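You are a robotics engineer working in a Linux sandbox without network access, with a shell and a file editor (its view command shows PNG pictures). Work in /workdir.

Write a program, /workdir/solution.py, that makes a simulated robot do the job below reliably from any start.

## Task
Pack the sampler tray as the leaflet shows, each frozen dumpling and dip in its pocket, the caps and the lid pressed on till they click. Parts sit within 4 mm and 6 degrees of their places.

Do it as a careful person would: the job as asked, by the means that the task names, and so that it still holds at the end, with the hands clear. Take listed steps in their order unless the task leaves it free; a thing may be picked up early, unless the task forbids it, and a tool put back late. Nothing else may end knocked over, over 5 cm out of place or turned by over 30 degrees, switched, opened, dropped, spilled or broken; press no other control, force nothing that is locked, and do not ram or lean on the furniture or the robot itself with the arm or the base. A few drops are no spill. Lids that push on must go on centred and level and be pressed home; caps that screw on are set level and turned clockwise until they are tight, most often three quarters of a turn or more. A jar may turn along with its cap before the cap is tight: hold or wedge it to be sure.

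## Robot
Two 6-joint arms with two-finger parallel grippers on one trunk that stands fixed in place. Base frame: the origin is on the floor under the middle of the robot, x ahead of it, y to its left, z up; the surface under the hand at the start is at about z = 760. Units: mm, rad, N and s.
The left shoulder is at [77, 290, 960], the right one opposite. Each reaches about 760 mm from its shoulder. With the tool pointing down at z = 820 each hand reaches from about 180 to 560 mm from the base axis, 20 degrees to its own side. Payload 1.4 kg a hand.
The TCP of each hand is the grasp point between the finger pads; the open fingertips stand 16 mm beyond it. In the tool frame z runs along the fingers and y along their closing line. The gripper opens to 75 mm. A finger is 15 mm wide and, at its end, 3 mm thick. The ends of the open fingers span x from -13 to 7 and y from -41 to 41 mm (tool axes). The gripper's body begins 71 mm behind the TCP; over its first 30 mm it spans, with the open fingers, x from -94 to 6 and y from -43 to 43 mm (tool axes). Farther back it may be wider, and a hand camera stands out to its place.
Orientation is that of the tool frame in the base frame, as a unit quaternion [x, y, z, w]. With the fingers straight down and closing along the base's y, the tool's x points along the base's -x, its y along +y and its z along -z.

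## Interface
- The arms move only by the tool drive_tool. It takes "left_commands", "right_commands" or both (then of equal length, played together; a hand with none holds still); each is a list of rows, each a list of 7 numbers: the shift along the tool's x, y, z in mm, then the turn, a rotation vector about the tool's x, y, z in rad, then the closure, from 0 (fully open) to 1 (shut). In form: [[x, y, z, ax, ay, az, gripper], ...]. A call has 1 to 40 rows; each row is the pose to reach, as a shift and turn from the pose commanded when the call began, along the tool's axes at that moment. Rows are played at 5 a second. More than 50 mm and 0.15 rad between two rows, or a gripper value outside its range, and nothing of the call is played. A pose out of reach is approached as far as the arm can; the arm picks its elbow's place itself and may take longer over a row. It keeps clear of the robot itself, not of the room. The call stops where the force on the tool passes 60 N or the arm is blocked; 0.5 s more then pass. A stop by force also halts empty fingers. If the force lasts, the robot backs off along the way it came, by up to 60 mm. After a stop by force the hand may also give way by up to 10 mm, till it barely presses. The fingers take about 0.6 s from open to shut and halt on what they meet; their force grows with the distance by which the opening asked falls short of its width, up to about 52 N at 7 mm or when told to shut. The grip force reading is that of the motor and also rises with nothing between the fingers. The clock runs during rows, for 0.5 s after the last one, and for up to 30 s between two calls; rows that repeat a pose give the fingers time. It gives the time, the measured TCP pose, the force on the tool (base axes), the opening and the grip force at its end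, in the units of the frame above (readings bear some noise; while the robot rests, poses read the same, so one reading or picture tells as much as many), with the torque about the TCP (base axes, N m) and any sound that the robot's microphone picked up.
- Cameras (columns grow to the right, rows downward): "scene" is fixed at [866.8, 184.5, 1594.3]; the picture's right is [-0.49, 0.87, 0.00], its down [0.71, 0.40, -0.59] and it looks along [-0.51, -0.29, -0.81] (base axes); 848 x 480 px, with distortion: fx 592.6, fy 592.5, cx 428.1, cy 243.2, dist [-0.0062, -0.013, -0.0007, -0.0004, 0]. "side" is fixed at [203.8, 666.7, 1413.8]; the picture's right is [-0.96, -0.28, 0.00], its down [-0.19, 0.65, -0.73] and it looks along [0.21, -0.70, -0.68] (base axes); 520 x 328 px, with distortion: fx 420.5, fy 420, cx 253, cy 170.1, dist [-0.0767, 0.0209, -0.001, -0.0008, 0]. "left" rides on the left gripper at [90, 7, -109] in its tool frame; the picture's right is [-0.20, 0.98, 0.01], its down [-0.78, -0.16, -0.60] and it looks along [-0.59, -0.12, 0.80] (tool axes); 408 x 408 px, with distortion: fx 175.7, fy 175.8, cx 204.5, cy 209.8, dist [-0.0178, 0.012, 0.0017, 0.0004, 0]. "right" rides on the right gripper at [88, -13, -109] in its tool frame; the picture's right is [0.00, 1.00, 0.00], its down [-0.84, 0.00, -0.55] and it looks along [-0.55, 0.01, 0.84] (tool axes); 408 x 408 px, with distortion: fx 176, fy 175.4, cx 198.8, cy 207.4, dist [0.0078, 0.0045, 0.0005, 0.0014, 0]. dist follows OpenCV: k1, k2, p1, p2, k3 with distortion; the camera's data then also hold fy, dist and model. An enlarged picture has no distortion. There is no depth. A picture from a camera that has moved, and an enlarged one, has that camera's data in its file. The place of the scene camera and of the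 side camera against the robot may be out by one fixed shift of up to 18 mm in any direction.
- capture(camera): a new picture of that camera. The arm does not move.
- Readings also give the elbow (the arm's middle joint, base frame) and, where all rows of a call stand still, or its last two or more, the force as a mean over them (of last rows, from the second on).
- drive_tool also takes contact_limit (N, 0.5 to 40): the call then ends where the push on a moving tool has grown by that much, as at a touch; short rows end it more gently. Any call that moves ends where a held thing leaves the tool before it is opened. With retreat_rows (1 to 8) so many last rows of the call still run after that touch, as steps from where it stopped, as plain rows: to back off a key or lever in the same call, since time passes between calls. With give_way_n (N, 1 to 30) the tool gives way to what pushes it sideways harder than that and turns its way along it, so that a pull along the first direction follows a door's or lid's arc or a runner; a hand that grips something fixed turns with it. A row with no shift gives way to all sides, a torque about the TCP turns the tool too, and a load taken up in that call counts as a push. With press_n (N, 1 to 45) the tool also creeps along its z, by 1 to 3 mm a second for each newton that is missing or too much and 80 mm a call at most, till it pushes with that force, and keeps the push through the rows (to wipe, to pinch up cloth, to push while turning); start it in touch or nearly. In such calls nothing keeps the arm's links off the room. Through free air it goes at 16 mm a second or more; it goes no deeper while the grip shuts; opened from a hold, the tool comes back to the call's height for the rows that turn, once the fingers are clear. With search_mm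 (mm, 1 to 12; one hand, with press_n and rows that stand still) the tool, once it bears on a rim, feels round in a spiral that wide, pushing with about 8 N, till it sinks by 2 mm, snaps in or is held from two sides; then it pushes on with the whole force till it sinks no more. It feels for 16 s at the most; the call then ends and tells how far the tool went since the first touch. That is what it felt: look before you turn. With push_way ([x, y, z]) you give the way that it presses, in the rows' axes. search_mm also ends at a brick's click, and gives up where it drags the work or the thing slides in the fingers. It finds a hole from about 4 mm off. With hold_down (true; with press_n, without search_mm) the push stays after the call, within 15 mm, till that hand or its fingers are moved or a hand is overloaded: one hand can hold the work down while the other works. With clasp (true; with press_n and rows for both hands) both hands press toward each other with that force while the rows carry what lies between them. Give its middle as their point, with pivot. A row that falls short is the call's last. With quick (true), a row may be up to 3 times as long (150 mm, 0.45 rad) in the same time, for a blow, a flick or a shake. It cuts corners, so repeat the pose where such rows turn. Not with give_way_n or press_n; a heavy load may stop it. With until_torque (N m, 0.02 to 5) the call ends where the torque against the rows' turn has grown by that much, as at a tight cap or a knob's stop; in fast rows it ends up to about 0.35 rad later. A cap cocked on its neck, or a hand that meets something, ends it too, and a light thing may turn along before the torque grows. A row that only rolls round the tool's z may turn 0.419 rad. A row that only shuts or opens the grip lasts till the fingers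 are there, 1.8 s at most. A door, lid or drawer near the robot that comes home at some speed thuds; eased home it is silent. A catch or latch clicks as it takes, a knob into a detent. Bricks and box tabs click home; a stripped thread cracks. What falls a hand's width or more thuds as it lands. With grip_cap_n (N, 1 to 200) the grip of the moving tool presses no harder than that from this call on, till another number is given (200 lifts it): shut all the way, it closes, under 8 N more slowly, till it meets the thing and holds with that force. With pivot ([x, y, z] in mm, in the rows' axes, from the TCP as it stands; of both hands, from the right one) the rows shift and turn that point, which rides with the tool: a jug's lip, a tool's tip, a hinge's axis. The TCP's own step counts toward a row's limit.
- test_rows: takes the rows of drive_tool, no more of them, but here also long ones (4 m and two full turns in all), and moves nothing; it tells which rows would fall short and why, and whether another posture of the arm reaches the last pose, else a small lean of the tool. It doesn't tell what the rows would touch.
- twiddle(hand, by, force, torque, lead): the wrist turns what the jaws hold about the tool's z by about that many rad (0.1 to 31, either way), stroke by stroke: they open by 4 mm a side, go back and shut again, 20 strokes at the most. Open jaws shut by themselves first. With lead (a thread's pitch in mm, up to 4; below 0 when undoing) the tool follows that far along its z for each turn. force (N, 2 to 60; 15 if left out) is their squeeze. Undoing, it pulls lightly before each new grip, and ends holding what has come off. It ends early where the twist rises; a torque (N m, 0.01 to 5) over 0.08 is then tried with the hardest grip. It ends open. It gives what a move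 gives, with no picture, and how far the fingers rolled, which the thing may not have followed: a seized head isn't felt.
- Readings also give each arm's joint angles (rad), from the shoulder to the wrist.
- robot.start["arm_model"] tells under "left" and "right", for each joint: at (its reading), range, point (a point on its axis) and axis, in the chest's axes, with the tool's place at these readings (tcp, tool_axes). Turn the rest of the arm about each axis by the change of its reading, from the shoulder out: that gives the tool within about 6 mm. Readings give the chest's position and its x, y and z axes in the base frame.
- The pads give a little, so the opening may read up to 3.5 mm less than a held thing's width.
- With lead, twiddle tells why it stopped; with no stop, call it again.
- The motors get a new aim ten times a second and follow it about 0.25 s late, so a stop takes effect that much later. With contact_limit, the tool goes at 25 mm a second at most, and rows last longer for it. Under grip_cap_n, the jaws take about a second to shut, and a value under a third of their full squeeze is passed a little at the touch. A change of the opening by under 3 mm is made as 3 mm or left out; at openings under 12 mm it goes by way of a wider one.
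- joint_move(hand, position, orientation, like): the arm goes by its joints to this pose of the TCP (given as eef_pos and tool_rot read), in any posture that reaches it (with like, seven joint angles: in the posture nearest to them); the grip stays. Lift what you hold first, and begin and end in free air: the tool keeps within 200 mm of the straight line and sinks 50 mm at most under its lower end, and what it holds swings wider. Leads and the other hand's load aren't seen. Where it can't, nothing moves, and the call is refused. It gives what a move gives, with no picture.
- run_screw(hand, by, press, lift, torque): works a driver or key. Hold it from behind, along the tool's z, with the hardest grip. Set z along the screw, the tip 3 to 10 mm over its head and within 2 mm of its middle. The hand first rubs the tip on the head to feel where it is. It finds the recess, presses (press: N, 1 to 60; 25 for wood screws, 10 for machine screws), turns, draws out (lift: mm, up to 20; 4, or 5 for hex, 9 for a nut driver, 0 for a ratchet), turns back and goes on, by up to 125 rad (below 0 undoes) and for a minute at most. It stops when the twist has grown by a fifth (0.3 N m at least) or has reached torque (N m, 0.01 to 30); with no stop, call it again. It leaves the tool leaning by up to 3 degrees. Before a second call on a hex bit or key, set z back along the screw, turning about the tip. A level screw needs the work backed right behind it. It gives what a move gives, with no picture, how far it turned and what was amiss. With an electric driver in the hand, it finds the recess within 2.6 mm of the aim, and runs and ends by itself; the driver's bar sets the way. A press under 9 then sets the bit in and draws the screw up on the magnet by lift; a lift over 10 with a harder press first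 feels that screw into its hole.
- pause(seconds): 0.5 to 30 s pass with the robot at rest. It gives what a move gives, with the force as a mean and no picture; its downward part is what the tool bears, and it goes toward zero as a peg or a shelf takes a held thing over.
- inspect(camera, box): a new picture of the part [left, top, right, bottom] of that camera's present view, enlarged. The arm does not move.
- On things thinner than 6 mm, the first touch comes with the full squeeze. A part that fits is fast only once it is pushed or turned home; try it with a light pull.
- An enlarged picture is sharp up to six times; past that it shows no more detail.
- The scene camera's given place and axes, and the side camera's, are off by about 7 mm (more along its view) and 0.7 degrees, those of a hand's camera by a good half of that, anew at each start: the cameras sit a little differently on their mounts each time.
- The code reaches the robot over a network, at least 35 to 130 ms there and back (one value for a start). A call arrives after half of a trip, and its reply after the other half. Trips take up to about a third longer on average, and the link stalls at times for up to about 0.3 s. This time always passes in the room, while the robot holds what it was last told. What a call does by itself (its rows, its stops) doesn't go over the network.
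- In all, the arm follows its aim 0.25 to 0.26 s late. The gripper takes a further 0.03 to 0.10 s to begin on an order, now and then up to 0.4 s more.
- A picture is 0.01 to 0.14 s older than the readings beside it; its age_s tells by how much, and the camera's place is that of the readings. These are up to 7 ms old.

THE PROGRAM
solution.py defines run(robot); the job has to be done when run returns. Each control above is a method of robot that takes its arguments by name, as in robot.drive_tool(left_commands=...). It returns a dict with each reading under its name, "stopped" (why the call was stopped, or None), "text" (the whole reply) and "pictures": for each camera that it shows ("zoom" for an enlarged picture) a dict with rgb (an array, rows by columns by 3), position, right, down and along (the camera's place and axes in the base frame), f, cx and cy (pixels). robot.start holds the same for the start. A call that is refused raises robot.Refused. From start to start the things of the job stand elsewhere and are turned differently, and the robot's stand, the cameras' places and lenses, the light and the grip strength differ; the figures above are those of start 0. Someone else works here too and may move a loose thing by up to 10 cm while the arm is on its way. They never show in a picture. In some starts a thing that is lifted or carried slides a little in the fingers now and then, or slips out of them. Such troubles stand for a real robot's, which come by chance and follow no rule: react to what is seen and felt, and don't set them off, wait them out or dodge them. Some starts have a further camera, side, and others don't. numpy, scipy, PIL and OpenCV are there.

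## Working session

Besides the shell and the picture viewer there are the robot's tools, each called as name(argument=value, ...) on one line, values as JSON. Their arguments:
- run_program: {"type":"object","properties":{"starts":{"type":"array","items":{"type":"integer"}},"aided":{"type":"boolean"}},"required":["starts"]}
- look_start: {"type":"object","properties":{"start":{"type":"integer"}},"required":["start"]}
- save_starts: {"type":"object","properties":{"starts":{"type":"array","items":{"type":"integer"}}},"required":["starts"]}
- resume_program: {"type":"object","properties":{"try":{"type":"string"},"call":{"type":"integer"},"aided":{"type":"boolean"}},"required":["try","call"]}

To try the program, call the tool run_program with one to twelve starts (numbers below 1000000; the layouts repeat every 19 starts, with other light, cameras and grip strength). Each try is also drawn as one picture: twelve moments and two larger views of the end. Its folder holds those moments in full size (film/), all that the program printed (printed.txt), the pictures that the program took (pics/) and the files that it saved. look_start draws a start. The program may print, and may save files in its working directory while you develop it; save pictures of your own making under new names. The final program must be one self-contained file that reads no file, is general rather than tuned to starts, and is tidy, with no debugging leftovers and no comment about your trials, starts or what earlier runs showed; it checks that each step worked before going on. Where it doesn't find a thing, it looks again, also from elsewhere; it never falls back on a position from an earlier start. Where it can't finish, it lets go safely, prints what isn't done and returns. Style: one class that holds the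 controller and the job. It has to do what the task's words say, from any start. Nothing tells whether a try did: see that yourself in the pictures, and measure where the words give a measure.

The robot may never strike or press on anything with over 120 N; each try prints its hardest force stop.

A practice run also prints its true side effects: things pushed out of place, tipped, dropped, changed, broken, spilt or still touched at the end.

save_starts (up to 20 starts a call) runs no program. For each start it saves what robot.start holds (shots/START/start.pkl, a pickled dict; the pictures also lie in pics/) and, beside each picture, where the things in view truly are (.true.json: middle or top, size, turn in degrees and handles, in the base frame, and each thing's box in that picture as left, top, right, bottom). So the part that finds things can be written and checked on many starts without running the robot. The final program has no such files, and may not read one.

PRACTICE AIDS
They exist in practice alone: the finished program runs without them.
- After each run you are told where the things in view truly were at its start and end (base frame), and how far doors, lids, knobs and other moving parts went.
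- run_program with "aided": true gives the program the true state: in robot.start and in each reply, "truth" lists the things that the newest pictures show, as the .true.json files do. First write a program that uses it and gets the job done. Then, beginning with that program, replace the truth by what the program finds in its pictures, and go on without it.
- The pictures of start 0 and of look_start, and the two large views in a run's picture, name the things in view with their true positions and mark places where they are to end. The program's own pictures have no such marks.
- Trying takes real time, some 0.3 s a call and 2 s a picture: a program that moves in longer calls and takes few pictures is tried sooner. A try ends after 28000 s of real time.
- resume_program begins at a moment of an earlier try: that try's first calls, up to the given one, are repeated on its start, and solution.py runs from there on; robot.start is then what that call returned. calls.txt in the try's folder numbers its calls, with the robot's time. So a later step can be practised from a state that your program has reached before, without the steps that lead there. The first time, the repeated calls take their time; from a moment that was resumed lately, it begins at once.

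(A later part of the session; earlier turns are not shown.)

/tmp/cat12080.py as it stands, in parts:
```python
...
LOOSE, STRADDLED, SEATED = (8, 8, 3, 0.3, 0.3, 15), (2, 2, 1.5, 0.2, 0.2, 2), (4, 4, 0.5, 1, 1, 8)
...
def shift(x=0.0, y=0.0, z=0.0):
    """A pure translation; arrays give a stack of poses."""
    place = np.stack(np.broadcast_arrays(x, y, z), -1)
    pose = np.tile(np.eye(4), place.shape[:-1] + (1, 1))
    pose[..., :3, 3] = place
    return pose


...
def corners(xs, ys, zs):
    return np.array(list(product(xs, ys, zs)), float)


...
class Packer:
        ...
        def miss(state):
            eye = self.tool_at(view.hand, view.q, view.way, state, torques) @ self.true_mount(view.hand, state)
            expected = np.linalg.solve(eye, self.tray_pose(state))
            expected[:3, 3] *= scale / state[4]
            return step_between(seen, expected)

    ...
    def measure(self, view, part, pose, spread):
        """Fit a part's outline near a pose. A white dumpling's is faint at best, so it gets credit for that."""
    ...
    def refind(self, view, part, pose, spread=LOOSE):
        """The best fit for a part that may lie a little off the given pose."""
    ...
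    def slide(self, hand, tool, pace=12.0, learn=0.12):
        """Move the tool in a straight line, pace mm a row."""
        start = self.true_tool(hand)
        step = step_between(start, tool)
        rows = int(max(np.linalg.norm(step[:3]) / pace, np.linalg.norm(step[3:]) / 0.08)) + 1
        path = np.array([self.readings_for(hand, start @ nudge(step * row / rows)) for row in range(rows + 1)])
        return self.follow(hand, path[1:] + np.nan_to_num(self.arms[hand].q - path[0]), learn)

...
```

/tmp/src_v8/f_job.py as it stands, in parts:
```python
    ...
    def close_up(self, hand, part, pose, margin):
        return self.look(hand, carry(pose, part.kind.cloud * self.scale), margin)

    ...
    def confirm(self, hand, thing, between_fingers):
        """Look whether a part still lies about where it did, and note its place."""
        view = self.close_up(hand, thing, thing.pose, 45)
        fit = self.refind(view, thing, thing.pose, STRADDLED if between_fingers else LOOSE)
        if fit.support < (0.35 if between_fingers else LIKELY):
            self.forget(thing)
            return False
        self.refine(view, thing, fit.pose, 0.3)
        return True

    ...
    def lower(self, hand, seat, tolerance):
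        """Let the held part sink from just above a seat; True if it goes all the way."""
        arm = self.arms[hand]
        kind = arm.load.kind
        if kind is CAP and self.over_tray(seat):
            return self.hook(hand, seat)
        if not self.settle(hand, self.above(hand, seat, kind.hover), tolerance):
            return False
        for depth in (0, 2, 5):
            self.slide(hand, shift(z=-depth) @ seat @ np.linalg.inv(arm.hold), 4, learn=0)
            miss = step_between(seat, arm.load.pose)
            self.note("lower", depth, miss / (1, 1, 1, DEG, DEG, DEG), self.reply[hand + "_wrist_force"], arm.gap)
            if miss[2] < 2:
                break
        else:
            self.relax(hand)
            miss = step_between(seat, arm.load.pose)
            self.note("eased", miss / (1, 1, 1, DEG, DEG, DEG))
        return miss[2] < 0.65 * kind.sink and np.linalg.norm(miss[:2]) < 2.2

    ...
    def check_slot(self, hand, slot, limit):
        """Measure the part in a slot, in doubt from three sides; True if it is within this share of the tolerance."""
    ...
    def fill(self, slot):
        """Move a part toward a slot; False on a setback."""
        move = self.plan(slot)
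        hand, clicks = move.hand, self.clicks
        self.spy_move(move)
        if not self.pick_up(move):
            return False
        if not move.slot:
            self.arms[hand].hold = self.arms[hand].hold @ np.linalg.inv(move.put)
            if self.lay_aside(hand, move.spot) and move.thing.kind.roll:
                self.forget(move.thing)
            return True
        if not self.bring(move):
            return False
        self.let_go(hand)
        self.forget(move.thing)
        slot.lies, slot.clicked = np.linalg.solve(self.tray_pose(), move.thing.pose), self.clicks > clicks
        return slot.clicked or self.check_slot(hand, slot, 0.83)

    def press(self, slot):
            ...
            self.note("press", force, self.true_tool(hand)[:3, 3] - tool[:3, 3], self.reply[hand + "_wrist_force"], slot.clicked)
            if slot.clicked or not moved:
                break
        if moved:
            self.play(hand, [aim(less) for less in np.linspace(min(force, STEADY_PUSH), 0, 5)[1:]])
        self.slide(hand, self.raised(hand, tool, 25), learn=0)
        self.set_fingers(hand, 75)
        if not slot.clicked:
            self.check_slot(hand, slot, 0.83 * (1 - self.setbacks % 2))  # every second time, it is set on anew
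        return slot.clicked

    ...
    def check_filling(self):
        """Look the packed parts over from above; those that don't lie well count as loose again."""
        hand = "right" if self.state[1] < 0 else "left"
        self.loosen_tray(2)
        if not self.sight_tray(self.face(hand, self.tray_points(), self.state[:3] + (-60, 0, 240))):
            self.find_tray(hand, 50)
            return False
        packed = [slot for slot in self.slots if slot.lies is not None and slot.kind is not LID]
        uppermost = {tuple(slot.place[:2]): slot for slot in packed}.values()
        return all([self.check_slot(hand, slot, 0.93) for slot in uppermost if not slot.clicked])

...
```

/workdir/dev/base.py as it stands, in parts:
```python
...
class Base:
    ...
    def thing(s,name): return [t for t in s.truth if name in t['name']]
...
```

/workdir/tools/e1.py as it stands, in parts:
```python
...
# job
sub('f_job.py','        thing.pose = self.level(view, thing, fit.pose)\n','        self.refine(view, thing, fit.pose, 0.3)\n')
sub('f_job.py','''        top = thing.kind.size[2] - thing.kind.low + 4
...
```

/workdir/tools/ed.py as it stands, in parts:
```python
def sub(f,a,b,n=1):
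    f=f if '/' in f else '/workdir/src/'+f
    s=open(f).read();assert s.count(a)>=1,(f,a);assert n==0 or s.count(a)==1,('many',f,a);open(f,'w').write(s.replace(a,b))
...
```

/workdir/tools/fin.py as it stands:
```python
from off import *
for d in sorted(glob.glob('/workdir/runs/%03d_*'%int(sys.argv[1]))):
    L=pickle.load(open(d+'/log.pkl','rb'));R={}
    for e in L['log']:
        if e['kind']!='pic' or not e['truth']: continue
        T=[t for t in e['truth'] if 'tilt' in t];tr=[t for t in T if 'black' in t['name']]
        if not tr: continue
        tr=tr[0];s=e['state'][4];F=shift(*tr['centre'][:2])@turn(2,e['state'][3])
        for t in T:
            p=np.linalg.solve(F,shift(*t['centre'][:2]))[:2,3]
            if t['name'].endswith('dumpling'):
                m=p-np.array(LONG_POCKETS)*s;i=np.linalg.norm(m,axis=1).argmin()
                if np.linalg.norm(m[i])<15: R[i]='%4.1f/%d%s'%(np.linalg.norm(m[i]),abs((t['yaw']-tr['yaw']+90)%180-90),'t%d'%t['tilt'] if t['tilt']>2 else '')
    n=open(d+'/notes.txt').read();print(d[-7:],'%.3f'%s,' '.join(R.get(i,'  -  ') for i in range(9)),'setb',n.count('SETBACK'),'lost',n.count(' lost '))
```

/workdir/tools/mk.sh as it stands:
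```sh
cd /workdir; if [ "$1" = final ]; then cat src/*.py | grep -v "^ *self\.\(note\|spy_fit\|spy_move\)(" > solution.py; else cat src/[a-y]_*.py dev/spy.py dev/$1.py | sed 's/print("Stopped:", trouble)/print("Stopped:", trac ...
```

```bash
cd /workdir/tools && python - <<'E'
from ed import *
sub('f_job.py','''        view = self.close_up(hand, thing, thing.pose, 45)
        fit = self.refind(view, thing, thing.pose, STRADDLED if between_fingers else LOOSE)
''','''        view, spread = self.close_up(hand, thing, thing.pose, 45), STRADDLED if between_fingers else LOOSE
        fit = self.refind(view, thing, thing.pose, spread)
        if fit.support < 0.75:
            steps = 3.5 * corners((-1, 0, 1), (-1, 0, 1), [0]) @ view.eye[:3, :3].T
            others = [self.measure(view, thing, shift(*step) @ thing.pose, spread) for step in steps]
            fit = max([fit] + others, key=lambda other: other.support + 0.05 * (other is fit))
''')
sub('f_job.py','''            self.slide(hand, shift(z=-depth) @ seat @ np.linalg.inv(arm.hold), 4, learn=0)
''','''            moved = self.slide(hand, shift(z=-depth) @ seat @ np.linalg.inv(arm.hold), 4, learn=0)
''')
sub('f_job.py','            if miss[2] < 2:\n','            if miss[2] < 2 or not moved:\n')
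sub('f_job.py','self.check_slot(hand, slot, 0.83)','self.check_slot(hand, slot, 0.78)')
sub('f_job.py','0.83 * (1 - self.setbacks % 2)','0.78 * (1 - self.setbacks % 2)')
sub('f_job.py','self.check_slot(hand, slot, 0.93)','self.check_slot(hand, slot, 0.86)')
E
grep -h "check white cap\|check teal\|check red\|check yellow" ../runs/030*/notes.txt ../runs/026*/notes.txt | python -c "
import sys,numpy as np
D={}
for l in sys.stdin:
    a=np.array(l.split('[')[1].split(']')[0].split(),float);D.setdefault(l.split()[4],[]).append((float(l.split()[5]),np.hypot(*a[:2]),a[2],np.linalg.norm(a[3:])))
for k,v in D.items(): print(k,len(v),np.percentile(v,(0,50,95,100),axis=0).round(2).T.tolist())
"; sh mk.sh full
```

```text
pot 48 [[0.72, 0.82, 0.89, 0.9], [0.17, 0.59, 1.07, 1.43], [-0.75, 0.02, 0.68, 0.72], [0.06, 0.42, 1.26, 1.62]]
cap 51 [[0.84, 0.96, 0.98, 0.99], [0.41, 1.44, 2.08, 2.31], [1.15, 2.37, 3.37, 3.98], [0.04, 0.51, 1.01, 1.3]]
lid 22 [[0.64, 0.81, 0.85, 0.86], [0.14, 0.49, 1.23, 1.33], [-0.3, -0.02, 0.24, 0.53], [0.11, 0.37, 0.68, 1.53]]
```

run_program(starts=[85,86,87,88,89,90,91,100,102,103,105,110], aided=true)

```text
start 85: the program ran to its end; ended at 872 s after 607 calls; force stops 0; side effects: none; picture: runs/031_start85/film.png
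truly, at the start (base frame, mm): black sampler tray middle [506.0, -234.0, 759.0], turned -107.0 degrees; frozen white dumpling middle [577.0, 130.0, 772.0], turned 158.0 degrees; frozen white dumpling middle [429.0, 17.0, 772.0], turned -81.0 degrees; frozen white dumpling middle [523.0, 29.0, 772.0], turned 35.0 degrees; frozen green dumpling middle [509.0, 161.0, 772.0], turned 81.0 degrees; frozen green dumpling middle [560.0, 75.0, 772.0], turned 94.0 degrees; frozen green dumpling middle [444.0, 89.0, 772.0], turned -168.0 degrees; frozen purple dumpling middle [517.0, 95.0, 772.0], turned -128.0 degrees; frozen purple dumpling middle [462.0, 173.0, 772.0], turned -104.0 degrees; frozen purple dumpling middle [548.0, -14.0, 772.0], turned 88.0 degrees; red dip pot middle [364.0, -427.0, 767.0], turned 11.0 degrees; yellow dip pot middle [373.0, -80.0, 767.0], turned 126.0 degrees; white pot cap middle [539.0, -426.0, 758.0], turned 143.0 degrees; white pot cap middle [351.0, -241.0, 758.0], turned 17.0 degrees; clear sampler lid middle [477.0, -614.0, 785.0], turned 15.0 degrees
truly, at the end (base frame, mm): black sampler tray middle [505.0, -233.0, 759.0], turned -107.0 degrees; frozen white dumpling middle [487.0, -137.0, 773.0], turned -107.0 degrees; frozen white dumpling middle [537.0, -284.0, 773.0], turned -107.0 degrees; frozen white dumpling middle [510.0, -211.0, 773.0], turned 71.0 degrees; frozen green dumpling middle [531.0, -150.0, 773.0], turned 73.0 degrees; frozen green dumpling middle [452.0, -258.0, 773.0], turned 73.0 degrees; frozen green dumpling middle [556.0, -221.0, 773.0], turned -106.0 degrees; frozen purple dumpling middle [573.0, -162.0, 773.0], turned -108.0 degrees; frozen purple dumpling middle [470.0, -197.0, 773.0], turned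 -107.0 degrees; frozen purple dumpling middle [494.0, -269.0, 773.0], turned -107.0 degrees; red dip pot middle [446.0, -314.0, 772.0], turned 84.0 degrees; yellow dip pot middle [507.0, -335.0, 772.0], turned 141.0 degrees; white pot cap middle [446.0, -314.0, 785.0], turned 158.0 degrees; white pot cap middle [507.0, -335.0, 785.0], turned -32.0 degrees; clear sampler lid middle [505.0, -233.0, 790.0], turned 73.0 degrees
The tray is packed; caps and lid have clicked.

start 86: the program ran to its end; ended at 1153 s after 840 calls; force stops 0; side effects: none; picture: runs/031_start86/film.png
truly, at the start (base frame, mm): black sampler tray middle [530.0, 81.0, 770.0], turned -90.0 degrees; frozen white dumpling middle [425.0, 362.0, 783.0], turned 64.0 degrees; frozen white dumpling middle [366.0, 312.0, 783.0], turned 80.0 degrees; frozen white dumpling middle [519.0, 291.0, 783.0], turned 39.0 degrees; frozen green dumpling middle [404.0, 438.0, 783.0], turned 132.0 degrees; frozen green dumpling middle [462.0, 419.0, 783.0], turned -9.0 degrees; frozen green dumpling middle [491.0, 359.0, 783.0], turned -152.0 degrees; frozen purple dumpling middle [333.0, 397.0, 783.0], turned -51.0 degrees; frozen purple dumpling middle [464.0, 303.0, 783.0], turned -146.0 degrees; frozen purple dumpling middle [403.0, 254.0, 783.0], turned -7.0 degrees; red dip pot middle [317.0, 491.0, 778.0], turned 179.0 degrees; yellow dip pot middle [336.0, 137.0, 778.0], turned -50.0 degrees; white pot cap middle [381.0, 18.0, 769.0], turned -116.0 degrees; white pot cap middle [402.0, -96.0, 769.0], turned -96.0 degrees; clear sampler lid middle [590.0, -220.0, 795.0], turned -56.0 degrees; frozen dumpling tray middle [438.0, 353.0, 769.0], turned -66.0 degrees
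truly, at the end (base frame, mm): black sampler tray middle [530.0, 83.0, 770.0], turned -91.0 degrees; frozen white dumpling middle [571.0, 46.0, 784.0], turned 88.0 degrees; frozen white dumpling middle [529.0, 105.0, 784.0], turned 87.0 degrees; frozen white dumpling middle [488.0, 166.0, 784.0], turned -91.0 degrees; frozen green dumpling middle [572.0, 104.0, 784.0], turned 91.0 degrees; frozen green dumpling middle [531.0, 166.0, 784.0], turned 89.0 degrees; frozen green dumpling middle [485.0, 47.0, 784.0], turned 89.0 degrees; frozen purple dumpling middle [529.0, 46.0, 784.0], turned 89.0 degrees; frozen purple dumpling middle [486.0, 108.0, 784.0], turned 90.0 degrees; frozen purple dumpling middle [573.0, 166.0, 784.0], turned 89.0 degrees; red dip pot middle [497.0, -8.0, 782.0], turned 52.0 degrees; yellow dip pot middle [559.0, -9.0, 782.0], turned -79.0 degrees; white pot cap middle [497.0, -8.0, 795.0], turned -124.0 degrees; white pot cap middle [559.0, -9.0, 795.0], turned -102.0 degrees; clear sampler lid middle [530.0, 83.0, 800.0], turned -91.0 degrees; frozen dumpling tray middle [438.0, 353.0, 769.0], turned -66.0 degrees
The tray is packed; caps and lid have clicked.

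start 87: the program ran to its end; ended at 885 s after 649 calls; force stops 0; side effects: none; picture: runs/031_start87/film.png
truly, at the start (base frame, mm): black sampler tray middle [415.0, -212.0, 768.0], turned -99.0 degrees; frozen white dumpling middle [405.0, 69.0, 782.0], turned 169.0 degrees; frozen white dumpling middle [340.0, 136.0, 782.0], turned 28.0 degrees; frozen white dumpling middle [343.0, 63.0, 782.0], turned -97.0 degrees; frozen green dumpling middle [417.0, 185.0, 782.0], turned 45.0 degrees; frozen green dumpling middle [473.0, 118.0, 782.0], turned -162.0 degrees; frozen green dumpling middle [472.0, 28.0, 782.0], turned -131.0 degrees; frozen purple dumpling middle [465.0, 176.0, 782.0], turned -82.0 degrees; frozen purple dumpling middle [401.0, 120.0, 782.0], turned -71.0 degrees; frozen purple dumpling middle [358.0, 202.0, 782.0], turned 3.0 degrees; red dip pot middle [237.0, 4.0, 776.0], turned -19.0 degrees; yellow dip pot middle [300.0, -215.0, 776.0], turned 68.0 degrees; white pot cap middle [220.0, -56.0, 768.0], turned 53.0 degrees; white pot cap middle [312.0, -85.0, 768.0], turned 32.0 degrees; clear sampler lid middle [386.0, -520.0, 794.0], turned -156.0 degrees; frozen dumpling tray middle [401.0, 120.0, 768.0], turned -96.0 degrees
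truly, at the end (base frame, mm): black sampler tray middle [418.0, -213.0, 768.0], turned -100.0 degrees; frozen white dumpling middle [389.0, -121.0, 783.0], turned -101.0 degrees; frozen white dumpling middle [423.0, -191.0, 783.0], turned 81.0 degrees; frozen white dumpling middle [454.0, -257.0, 783.0], turned -99.0 degrees; frozen green dumpling middle [368.0, -242.0, 783.0], turned 80.0 degrees; frozen green dumpling middle [433.0, -129.0, 783.0], turned 80.0 degrees; frozen green dumpling middle [465.0, -198.0, 783.0], turned -101.0 degrees; frozen purple dumpling middle [377.0, -182.0, 783.0], turned -99.0 degrees; frozen purple dumpling middle [476.0, -137.0, 783.0], turned 80.0 degrees; frozen purple dumpling middle [412.0, -252.0, 783.0], turned 81.0 degrees; red dip pot middle [370.0, -301.0, 781.0], turned -160.0 degrees; yellow dip pot middle [432.0, -313.0, 781.0], turned -34.0 degrees; white pot cap middle [370.0, -301.0, 794.0], turned 56.0 degrees; white pot cap middle [432.0, -313.0, 794.0], turned -9.0 degrees; clear sampler lid middle [418.0, -213.0, 799.0], turned -100.0 degrees; frozen dumpling tray middle [401.0, 120.0, 768.0], turned -96.0 degrees
The tray is packed; caps and lid have clicked.

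start 88: the program ran to its end; ended at 898 s after 647 calls; force stops 0; side effects: none; picture: runs/031_start88/film.png
truly, at the start (base frame, mm): black sampler tray middle [535.0, -95.0, 771.0], turned -94.0 degrees; frozen white dumpling middle [590.0, 116.0, 784.0], turned -168.0 degrees; frozen white dumpling middle [462.0, 244.0, 784.0], turned 143.0 degrees; frozen white dumpling middle [477.0, 185.0, 784.0], turned 68.0 degrees; frozen green dumpling middle [534.0, 241.0, 784.0], turned 170.0 degrees; frozen green dumpling middle [591.0, 229.0, 784.0], turned -41.0 degrees; frozen green dumpling middle [584.0, 179.0, 784.0], turned 158.0 degrees; frozen purple dumpling middle [475.0, 113.0, 784.0], turned -114.0 degrees; frozen purple dumpling middle [529.0, 107.0, 784.0], turned 163.0 degrees; frozen purple dumpling middle [528.0, 161.0, 784.0], turned 153.0 degrees; red dip pot middle [362.0, 61.0, 778.0], turned -154.0 degrees; yellow dip pot middle [409.0, -37.0, 778.0], turned 143.0 degrees; white pot cap middle [337.0, -168.0, 770.0], turned 141.0 degrees; white pot cap middle [424.0, -306.0, 770.0], turned -46.0 degrees; clear sampler lid middle [438.0, -430.0, 795.0], turned -179.0 degrees; frozen dumpling tray middle [529.0, 172.0, 771.0], turned -94.0 degrees
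truly, at the end (base frame, mm): black sampler tray middle [529.0, -95.0, 771.0], turned -94.0 degrees; frozen white dumpling middle [493.0, -12.0, 784.0], turned 86.0 degrees; frozen white dumpling middle [530.0, -73.0, 784.0], turned -93.0 degrees; frozen white dumpling middle [570.0, -134.0, 784.0], turned 90.0 degrees; frozen green dumpling middle [572.0, -76.0, 784.0], turned 88.0 degrees; frozen green dumpling middle [534.0, -14.0, 784.0], turned -94.0 degrees; frozen green dumpling middle [484.0, -127.0, 784.0], turned -94.0 degrees; frozen purple dumpling middle [577.0, -17.0, 784.0], turned -94.0 degrees; frozen purple dumpling middle [528.0, -129.0, 784.0], turned 86.0 degrees; frozen purple dumpling middle [490.0, -68.0, 784.0], turned 86.0 degrees; red dip pot middle [494.0, -182.0, 783.0], turned -150.0 degrees; yellow dip pot middle [552.0, -185.0, 783.0], turned 146.0 degrees; white pot cap middle [552.0, -185.0, 795.0], turned 132.0 degrees; white pot cap middle [494.0, -182.0, 795.0], turned -19.0 degrees; clear sampler lid middle [529.0, -95.0, 800.0], turned -94.0 degrees
The tray is packed; caps and lid have clicked.

start 89: the program ran to its end; ended at 798 s after 584 calls; force stops 0; side effects: none; picture: runs/031_start89/film.png
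truly, at the start (base frame, mm): black sampler tray middle [474.0, -40.0, 768.0], turned -97.0 degrees; frozen white dumpling middle [325.0, 350.0, 781.0], turned 179.0 degrees; frozen white dumpling middle [341.0, 281.0, 781.0], turned -164.0 degrees; frozen white dumpling middle [334.0, 197.0, 781.0], turned 148.0 degrees; frozen green dumpling middle [466.0, 343.0, 781.0], turned 50.0 degrees; frozen green dumpling middle [401.0, 260.0, 781.0], turned -73.0 degrees; frozen green dumpling middle [383.0, 363.0, 781.0], turned 117.0 degrees; frozen purple dumpling middle [464.0, 198.0, 781.0], turned 7.0 degrees; frozen purple dumpling middle [441.0, 275.0, 781.0], turned 125.0 degrees; frozen purple dumpling middle [393.0, 186.0, 781.0], turned -140.0 degrees; red dip pot middle [342.0, 102.0, 776.0], turned 66.0 degrees; yellow dip pot middle [327.0, 29.0, 776.0], turned 89.0 degrees; white pot cap middle [330.0, -84.0, 767.0], turned 3.0 degrees; white pot cap middle [332.0, -155.0, 767.0], turned 104.0 degrees; clear sampler lid middle [489.0, -305.0, 793.0], turned -5.0 degrees; frozen dumpling tray middle [401.0, 276.0, 768.0], turned -86.0 degrees
truly, at the end (base frame, mm): black sampler tray middle [474.0, -40.0, 768.0], turned -97.0 degrees; frozen white dumpling middle [476.0, -19.0, 782.0], turned 83.0 degrees; frozen white dumpling middle [512.0, -84.0, 782.0], turned 84.0 degrees; frozen white dumpling middle [443.0, 45.0, 782.0], turned 83.0 degrees; frozen green dumpling middle [484.0, 42.0, 782.0], turned 83.0 degrees; frozen green dumpling middle [428.0, -72.0, 782.0], turned -97.0 degrees; frozen green dumpling middle [519.0, -24.0, 782.0], turned 86.0 degrees; frozen purple dumpling middle [469.0, -77.0, 782.0], turned -97.0 degrees; frozen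 purple dumpling middle [526.0, 36.0, 782.0], turned -97.0 degrees; frozen purple dumpling middle [435.0, -13.0, 782.0], turned 83.0 degrees; red dip pot middle [433.0, -128.0, 780.0], turned 71.0 degrees; yellow dip pot middle [493.0, -135.0, 780.0], turned 113.0 degrees; white pot cap middle [433.0, -128.0, 793.0], turned -37.0 degrees; white pot cap middle [493.0, -135.0, 793.0], turned 109.0 degrees; clear sampler lid middle [474.0, -40.0, 798.0], turned 83.0 degrees; frozen dumpling tray middle [401.0, 276.0, 768.0], turned -86.0 degrees
The tray is packed; caps and lid have clicked.

start 90: the program ran to its end; ended at 1318 s after 936 calls; force stops 0; side effects: none; picture: runs/031_start90/film.png
truly, at the start (base frame, mm): black sampler tray middle [467.0, -330.0, 767.0], turned 91.0 degrees; frozen white dumpling middle [509.0, -63.0, 780.0], turned 79.0 degrees; frozen white dumpling middle [435.0, 72.0, 780.0], turned 95.0 degrees; frozen white dumpling middle [449.0, -93.0, 780.0], turned -60.0 degrees; frozen green dumpling middle [491.0, 97.0, 780.0], turned 18.0 degrees; frozen green dumpling middle [579.0, 71.0, 780.0], turned -142.0 degrees; frozen green dumpling middle [446.0, -2.0, 780.0], turned 46.0 degrees; frozen purple dumpling middle [497.0, 19.0, 780.0], turned 109.0 degrees; frozen purple dumpling middle [574.0, 20.0, 780.0], turned 1.0 degrees; frozen purple dumpling middle [558.0, -48.0, 780.0], turned -135.0 degrees; red dip pot middle [372.0, -174.0, 775.0], turned -66.0 degrees; yellow dip pot middle [317.0, -331.0, 775.0], turned -32.0 degrees; white pot cap middle [335.0, -268.0, 767.0], turned -72.0 degrees; white pot cap middle [322.0, -496.0, 767.0], turned -84.0 degrees; clear sampler lid middle [490.0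, -586.0, 792.0], turned 159.0 degrees; frozen dumpling tray middle [505.0, 6.0, 767.0], turned -93.0 degrees
truly, at the end (base frame, mm): black sampler tray middle [469.0, -330.0, 767.0], turned 91.0 degrees; frozen white dumpling middle [511.0, -412.0, 781.0], turned -88.0 degrees; frozen white dumpling middle [469.0, -351.0, 781.0], turned -89.0 degrees; frozen white dumpling middle [427.0, -293.0, 781.0], turned 92.0 degrees; frozen green dumpling middle [469.0, -411.0, 781.0], turned -88.0 degrees; frozen green dumpling middle [509.0, -293.0, 781.0], turned -89.0 degrees; frozen green dumpling middle [426.0, -353.0, 781.0], turned 92.0 degrees; frozen purple dumpling middle [428.0, -412.0, 781.0], turned 91.0 degrees; frozen purple dumpling middle [511.0, -352.0, 781.0], turned -89.0 degrees; frozen purple dumpling middle [468.0, -294.0, 781.0], turned 91.0 degrees; red dip pot middle [496.0, -241.0, 780.0], turned -33.0 degrees; yellow dip pot middle [437.0, -242.0, 780.0], turned 58.0 degrees; white pot cap middle [437.0, -242.0, 792.0], turned -46.0 degrees; white pot cap middle [496.0, -241.0, 792.0], turned -4.0 degrees; clear sampler lid middle [469.0, -330.0, 796.0], turned 91.0 degrees
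The tray is packed; caps and lid have clicked.

start 91: the program ran to its end; ended at 1361 s after 959 calls; force stops 0; side effects: none; picture: runs/031_start91/film.png
truly, at the start (base frame, mm): black sampler tray middle [592.0, -115.0, 763.0], turned -77.0 degrees; frozen white dumpling middle [442.0, 201.0, 776.0], turned 129.0 degrees; frozen white dumpling middle [566.0, 201.0, 776.0], turned 68.0 degrees; frozen white dumpling middle [514.0, 180.0, 776.0], turned -70.0 degrees; frozen green dumpling middle [585.0, 107.0, 776.0], turned -164.0 degrees; frozen green dumpling middle [467.0, 105.0, 776.0], turned -62.0 degrees; frozen green dumpling middle [510.0, 105.0, 776.0], turned -107.0 degrees; frozen purple dumpling middle [552.0, 259.0, 776.0], turned 51.0 degrees; frozen purple dumpling middle [428.0, 148.0, 776.0], turned 32.0 degrees; frozen purple dumpling middle [477.0, 243.0, 776.0], turned 6.0 degrees; red dip pot middle [437.0, -56.0, 771.0], turned 100.0 degrees; yellow dip pot middle [466.0, -175.0, 771.0], turned 130.0 degrees; white pot cap middle [496.0, -395.0, 762.0], turned 139.0 degrees; white pot cap middle [430.0, -233.0, 762.0], turned 177.0 degrees; clear sampler lid middle [668.0, -359.0, 788.0], turned -157.0 degrees; frozen dumpling tray middle [508.0, 169.0, 763.0], turned -74.0 degrees
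truly, at the end (base frame, mm): black sampler tray middle [585.0, -117.0, 763.0], turned -76.0 degrees; frozen white dumpling middle [635.0, -145.0, 777.0], turned 105.0 degrees; frozen white dumpling middle [524.0, -46.0, 777.0], turned -77.0 degrees; frozen white dumpling middle [581.0, -97.0, 777.0], turned -81.0 degrees; frozen green dumpling middle [552.0, -163.0, 777.0], turned -76.0 degrees; frozen green dumpling middle [622.0, -85.0, 777.0], turned -76.0 degrees; frozen green dumpling middle [567.0, -37.0, 777.0], turned -77.0 degrees; frozen purple dumpling middle [539.0, -105.0, 777.0], turned -76.0 degrees; frozen purple dumpling middle [594.0, -153.0, 777.0], turned -76.0 degrees; frozen purple dumpling middle [607.0, -25.0, 777.0], turned -75.0 degrees; red dip pot middle [576.0, -212.0, 775.0], turned 102.0 degrees; yellow dip pot middle [636.0, -197.0, 775.0], turned 153.0 degrees; white pot cap middle [576.0, -212.0, 788.0], turned 131.0 degrees; white pot cap middle [636.0, -197.0, 788.0], turned 159.0 degrees; clear sampler lid middle [585.0, -117.0, 793.0], turned 104.0 degrees
The tray is packed; caps and lid have clicked.

start 100: the program ran to its end; ended at 894 s after 697 calls; force stops 0; side effects: none; picture: runs/031_start100/film.png
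truly, at the start (base frame, mm): black sampler tray middle [518.0, 83.0, 762.0], turned -40.0 degrees; frozen white dumpling middle [225.0, 361.0, 775.0], turned -14.0 degrees; frozen white dumpling middle [337.0, 273.0, 775.0], turned -85.0 degrees; frozen white dumpling middle [255.0, 417.0, 775.0], turned 35.0 degrees; frozen green dumpling middle [295.0, 233.0, 775.0], turned 36.0 degrees; frozen green dumpling middle [313.0, 330.0, 775.0], turned 153.0 degrees; frozen green dumpling middle [407.0, 282.0, 775.0], turned -168.0 degrees; frozen purple dumpling middle [317.0, 441.0, 775.0], turned 130.0 degrees; frozen purple dumpling middle [373.0, 356.0, 775.0], turned -48.0 degrees; frozen purple dumpling middle [264.0, 293.0, 775.0], turned -43.0 degrees; red dip pot middle [393.0, -48.0, 769.0], turned 134.0 degrees; yellow dip pot middle [333.0, 127.0, 769.0], turned 123.0 degrees; white pot cap middle [416.0, -131.0, 761.0], turned -18.0 degrees; white pot cap middle [282.0, 120.0, 761.0], turned -93.0 degrees; clear sampler lid middle [656.0, -209.0, 786.0], turned -35.0 degrees; frozen dumpling tray middle [303.0, 339.0, 762.0], turned -63.0 degrees
truly, at the end (base frame, mm): black sampler tray middle [516.0, 80.0, 762.0], turned -40.0 degrees; frozen white dumpling middle [425.0, 100.0, 776.0], turned -41.0 degrees; frozen white dumpling middle [572.0, 89.0, 776.0], turned -37.0 degrees; frozen white dumpling middle [500.0, 95.0, 776.0], turned -40.0 degrees; frozen green dumpling middle [457.0, 132.0, 776.0], turned -40.0 degrees; frozen green dumpling middle [527.0, 127.0, 776.0], turned 140.0 degrees; frozen green dumpling middle [518.0, 23.0, 776.0], turned 140.0 degrees; frozen purple dumpling middle [543.0, 58.0, 776.0], turned 141.0 degrees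; frozen purple dumpling middle [481.0, 165.0, 776.0], turned -41.0 degrees; frozen purple dumpling middle [472.0, 64.0, 776.0], turned -44.0 degrees; red dip pot middle [565.0, -2.0, 774.0], turned 133.0 degrees; yellow dip pot middle [603.0, 44.0, 774.0], turned 116.0 degrees; white pot cap middle [565.0, -2.0, 787.0], turned 2.0 degrees; white pot cap middle [603.0, 44.0, 787.0], turned -32.0 degrees; clear sampler lid middle [516.0, 80.0, 791.0], turned -40.0 degrees; frozen dumpling tray middle [303.0, 339.0, 762.0], turned -63.0 degrees
The tray is packed; caps and lid have clicked.

start 102: the program ran to its end; ended at 906 s after 644 calls; force stops 0; side effects: none; picture: runs/031_start102/film.png
truly, at the start (base frame, mm): black sampler tray middle [536.0, -120.0, 768.0], turned -83.0 degrees; frozen white dumpling middle [470.0, 301.0, 781.0], turned 104.0 degrees; frozen white dumpling middle [498.0, 134.0, 781.0], turned -175.0 degrees; frozen white dumpling middle [440.0, 161.0, 781.0], turned -20.0 degrees; frozen green dumpling middle [591.0, 236.0, 781.0], turned 29.0 degrees; frozen green dumpling middle [514.0, 202.0, 781.0], turned 38.0 degrees; frozen green dumpling middle [582.0, 179.0, 781.0], turned 149.0 degrees; frozen purple dumpling middle [532.0, 288.0, 781.0], turned 139.0 degrees; frozen purple dumpling middle [457.0, 206.0, 781.0], turned 158.0 degrees; frozen purple dumpling middle [559.0, 130.0, 781.0], turned -173.0 degrees; red dip pot middle [416.0, -33.0, 775.0], turned 4.0 degrees; yellow dip pot middle [433.0, 59.0, 775.0], turned 11.0 degrees; white pot cap middle [369.0, -222.0, 767.0], turned -66.0 degrees; white pot cap middle [382.0, -148.0, 767.0], turned 104.0 degrees; clear sampler lid middle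 [487.0, -453.0, 792.0], turned 87.0 degrees; frozen dumpling tray middle [521.0, 209.0, 768.0], turned -102.0 degrees
truly, at the end (base frame, mm): black sampler tray middle [531.0, -121.0, 768.0], turned -83.0 degrees; frozen white dumpling middle [479.0, -43.0, 782.0], turned 96.0 degrees; frozen white dumpling middle [530.0, -99.0, 782.0], turned 93.0 degrees; frozen white dumpling middle [579.0, -151.0, 782.0], turned -82.0 degrees; frozen green dumpling middle [522.0, -40.0, 782.0], turned -82.0 degrees; frozen green dumpling middle [571.0, -93.0, 782.0], turned -83.0 degrees; frozen green dumpling middle [493.0, -163.0, 782.0], turned 98.0 degrees; frozen purple dumpling middle [488.0, -102.0, 782.0], turned 97.0 degrees; frozen purple dumpling middle [537.0, -157.0, 782.0], turned -82.0 degrees; frozen purple dumpling middle [564.0, -35.0, 782.0], turned 98.0 degrees; red dip pot middle [514.0, -214.0, 780.0], turned 40.0 degrees; yellow dip pot middle [572.0, -207.0, 780.0], turned 8.0 degrees; white pot cap middle [572.0, -207.0, 793.0], turned -33.0 degrees; white pot cap middle [514.0, -214.0, 793.0], turned 99.0 degrees; clear sampler lid middle [531.0, -121.0, 797.0], turned 97.0 degrees; frozen dumpling tray middle [521.0, 209.0, 768.0], turned -102.0 degrees
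The tray is packed; caps and lid have clicked.

start 103: the program ran to its end; ended at 1086 s after 761 calls; force stops 0; side effects: none; picture: runs/031_start103/film.png
truly, at the start (base frame, mm): black sampler tray middle [492.0, -155.0, 772.0], turned -71.0 degrees; frozen white dumpling middle [320.0, 228.0, 785.0], turned -60.0 degrees; frozen white dumpling middle [328.0, 132.0, 785.0], turned -142.0 degrees; frozen white dumpling middle [385.0, 158.0, 785.0], turned 105.0 degrees; frozen green dumpling middle [459.0, 141.0, 785.0], turned 169.0 degrees; frozen green dumpling middle [454.0, 222.0, 785.0], turned 132.0 degrees; frozen green dumpling middle [465.0, 99.0, 785.0], turned -3.0 degrees; frozen purple dumpling middle [336.0, 71.0, 785.0], turned -28.0 degrees; frozen purple dumpling middle [372.0, 252.0, 785.0], turned -14.0 degrees; frozen purple dumpling middle [413.0, 74.0, 785.0], turned 74.0 degrees; red dip pot middle [375.0, -165.0, 780.0], turned 57.0 degrees; yellow dip pot middle [349.0, -247.0, 780.0], turned 161.0 degrees; white pot cap middle [351.0, -36.0, 772.0], turned -108.0 degrees; white pot cap middle [465.0, -338.0, 772.0], turned -28.0 degrees; clear sampler lid middle [454.0, -470.0, 796.0], turned -160.0 degrees; frozen dumpling tray middle [392.0, 157.0, 772.0], turned -78.0 degrees
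truly, at the end (base frame, mm): black sampler tray middle [495.0, -154.0, 772.0], turned -72.0 degrees; frozen white dumpling middle [430.0, -89.0, 786.0], turned -71.0 degrees; frozen white dumpling middle [544.0, -175.0, 786.0], turned 108.0 degrees; frozen white dumpling middle [488.0, -135.0, 786.0], turned 108.0 degrees; frozen green dumpling middle [469.0, -78.0, 786.0], turned 109.0 degrees; frozen green dumpling middle [529.0, -119.0, 786.0], turned 109.0 degrees; frozen green dumpling middle [465.0, -202.0, 786.0], turned -73.0 degrees; frozen purple dumpling middle [510.0, -64.0, 786.0], turned 108.0 degrees; frozen purple dumpling middle [449.0, -146.0, 786.0], turned -72.0 degrees; frozen purple dumpling middle [505.0, -189.0, 786.0], turned -71.0 degrees; red dip pot middle [494.0, -247.0, 784.0], turned -55.0 degrees; yellow dip pot middle [550.0, -229.0, 784.0], turned 89.0 degrees; white pot cap middle [550.0, -229.0, 797.0], turned -132.0 degrees; white pot cap middle [494.0, -247.0, 797.0], turned -62.0 degrees; clear sampler lid middle [495.0, -154.0, 801.0], turned -72.0 degrees; frozen dumpling tray middle [395.0, 155.0, 772.0], turned -77.0 degrees
The tray is packed; caps and lid have clicked.

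start 105: the program ran to its end; ended at 868 s after 616 calls; force stops 0; side effects: none; picture: runs/031_start105/film.png
truly, at the start (base frame, mm): black sampler tray middle [530.0, 81.0, 770.0], turned -90.0 degrees; frozen white dumpling middle [425.0, 362.0, 783.0], turned 64.0 degrees; frozen white dumpling middle [366.0, 312.0, 783.0], turned 80.0 degrees; frozen white dumpling middle [519.0, 291.0, 783.0], turned 39.0 degrees; frozen green dumpling middle [404.0, 438.0, 783.0], turned 132.0 degrees; frozen green dumpling middle [462.0, 419.0, 783.0], turned -9.0 degrees; frozen green dumpling middle [491.0, 359.0, 783.0], turned -152.0 degrees; frozen purple dumpling middle [333.0, 397.0, 783.0], turned -51.0 degrees; frozen purple dumpling middle [464.0, 303.0, 783.0], turned -146.0 degrees; frozen purple dumpling middle [403.0, 254.0, 783.0], turned -7.0 degrees; red dip pot middle [317.0, 491.0, 778.0], turned 179.0 degrees; yellow dip pot middle [336.0, 137.0, 778.0], turned -50.0 degrees; white pot cap middle [381.0, 18.0, 769.0], turned -116.0 degrees; white pot cap middle [402.0, -96.0, 769.0], turned -96.0 degrees; clear sampler lid middle [590.0, -220.0, 795.0], turned -56.0 degrees; frozen dumpling tray middle [438.0, 353.0, 769.0], turned -66.0 degrees
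truly, at the end (base frame, mm): black sampler tray middle [530.0, 81.0, 770.0], turned -91.0 degrees; frozen white dumpling middle [529.0, 104.0, 784.0], turned 89.0 degrees; frozen white dumpling middle [574.0, 43.0, 784.0], turned 89.0 degrees; frozen white dumpling middle [489.0, 166.0, 784.0], turned -90.0 degrees; frozen green dumpling middle [573.0, 106.0, 784.0], turned 88.0 degrees; frozen green dumpling middle [531.0, 164.0, 784.0], turned 89.0 degrees; frozen green dumpling middle [487.0, 44.0, 784.0], turned 90.0 degrees; frozen purple dumpling middle [575.0, 165.0, 784.0], turned 88.0 degrees; frozen purple dumpling middle [531.0, 43.0, 784.0], turned -92.0 degrees; frozen purple dumpling middle [489.0, 104.0, 784.0], turned -91.0 degrees; red dip pot middle [498.0, -9.0, 782.0], turned 49.0 degrees; yellow dip pot middle [559.0, -10.0, 782.0], turned -80.0 degrees; white pot cap middle [498.0, -9.0, 795.0], turned -124.0 degrees; white pot cap middle [559.0, -10.0, 795.0], turned -107.0 degrees; clear sampler lid middle [530.0, 81.0, 800.0], turned -91.0 degrees; frozen dumpling tray middle [438.0, 353.0, 769.0], turned -66.0 degrees
The tray is packed; caps and lid have clicked.

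start 110: the program ran to its end; ended at 1162 s after 828 calls; force stops 0; side effects: none; picture: runs/031_start110/film.png
truly, at the start (base frame, mm): black sampler tray middle [592.0, -115.0, 763.0], turned -77.0 degrees; frozen white dumpling middle [442.0, 201.0, 776.0], turned 129.0 degrees; frozen white dumpling middle [566.0, 201.0, 776.0], turned 68.0 degrees; frozen white dumpling middle [514.0, 180.0, 776.0], turned -70.0 degrees; frozen green dumpling middle [585.0, 107.0, 776.0], turned -164.0 degrees; frozen green dumpling middle [467.0, 105.0, 776.0], turned -62.0 degrees; frozen green dumpling middle [510.0, 105.0, 776.0], turned -107.0 degrees; frozen purple dumpling middle [552.0, 259.0, 776.0], turned 51.0 degrees; frozen purple dumpling middle [428.0, 148.0, 776.0], turned 32.0 degrees; frozen purple dumpling middle [477.0, 243.0, 776.0], turned 6.0 degrees; red dip pot middle [437.0, -56.0, 771.0], turned 100.0 degrees; yellow dip pot middle [466.0, -175.0, 771.0], turned 130.0 degrees; white pot cap middle [496.0, -395.0, 762.0], turned 139.0 degrees; white pot cap middle [430.0, -233.0, 762.0], turned 177.0 degrees; clear sampler lid middle [668.0, -359.0, 788.0], turned -157.0 degrees; frozen dumpling tray middle [508.0, 169.0, 763.0], turned -74.0 degrees
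truly, at the end (base frame, mm): black sampler tray middle [584.0, -116.0, 763.0], turned -75.0 degrees; frozen white dumpling middle [636.0, -141.0, 777.0], turned 104.0 degrees; frozen white dumpling middle [522.0, -45.0, 777.0], turned -75.0 degrees; frozen white dumpling middle [579.0, -93.0, 777.0], turned -75.0 degrees; frozen green dumpling middle [552.0, -162.0, 777.0], turned -75.0 degrees; frozen green dumpling middle [620.0, -83.0, 777.0], turned -75.0 degrees; frozen green dumpling middle [564.0, -38.0, 777.0], turned 105.0 degrees; frozen purple dumpling middle [536.0, -104.0, 777.0], turned -75.0 degrees; frozen purple dumpling middle [594.0, -151.0, 777.0], turned -74.0 degrees; frozen purple dumpling middle [605.0, -26.0, 777.0], turned -77.0 degrees; red dip pot middle [578.0, -212.0, 775.0], turned 105.0 degrees; yellow dip pot middle [636.0, -196.0, 775.0], turned 154.0 degrees; white pot cap middle [578.0, -212.0, 788.0], turned 148.0 degrees; white pot cap middle [636.0, -196.0, 788.0], turned 154.0 degrees; clear sampler lid middle [584.0, -116.0, 793.0], turned 105.0 degrees
The tray is packed; caps and lid have clicked.
```

```bash
cd /workdir; ls; wc -l src/*; cd tools; python fin.py 031 2>&1 | cut -c1-260 | head -60
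```

```text
dev
leaflet_rect.png
pics
runs
shots
solution.py
src
start0
tools
view
  250 src/a_head.py
  125 src/b_shapes.py
  384 src/c_sight.py
  241 src/d_parts.py
  302 src/e_motion.py
  379 src/f_job.py
    4 src/z_run.py
 1685 total
tart100 0.958  0.6/1  0.8/0  1.3/3  3.0/0  1.2/0  1.7/1  2.2/1  1.3/4  2.4/0 setb 0 lost 0
tart102 0.959  0.5/1  1.1/0  2.4/1  0.3/1  1.6/4  1.9/1  2.0/1  1.9/0  1.1/1 setb 1 lost 0
tart103 0.948  1.0/0  1.7/1  1.8/0  0.8/1  2.2/0  1.6/1  1.6/1  0.6/0  2.0/1 setb 2 lost 1
tart105 0.978  1.7/1  2.4/1  1.5/0  0.2/0  1.2/0  1.7/1  1.7/1  1.8/0  0.5/1 setb 1 lost 0
tart110 0.973  1.2/2  0.6/0  1.3/1  2.3/0  1.2/0  0.9/1  2.0/0  1.1/0  0.5/0 setb 2 lost 0
start85 1.023  0.8/1  2.2/1  0.9/0  0.8/0  2.3/2  1.1/0  0.4/0  1.0/0  1.6/0 setb 0 lost 0
start86 0.979  1.5/0  1.9/2  1.6/1  0.5/0  1.8/2  0.4/0  1.1/0  1.3/1  0.5/0 setb 3 lost 2
start87 1.009  1.0/0  1.1/1  1.7/1  0.7/0  1.7/1  1.4/1  0.1/1  1.4/1  1.1/0 setb 1 lost 0
start88 0.949  0.8/0  0.4/2  2.0/4  1.0/0  0.7/1  2.5/0  0.6/0  1.9/0  1.2/0 setb 0 lost 0
start89 0.967  0.5/0  1.3/3  2.4/1  0.6/0  1.8/0  0.8/0  2.1/0  1.0/0  1.3/0 setb 1 lost 0
start90 0.962  0.7/0  1.3/1  1.6/1  1.7/1  1.7/0  0.5/0  2.0/1  0.7/0  1.6/0 setb 1 lost 0
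start91 0.972  1.6/1  1.1/0  2.4/1  1.7/1  2.7/5  0.3/0  0.9/1  0.9/0  0.3/0 setb 4 lost 2
```

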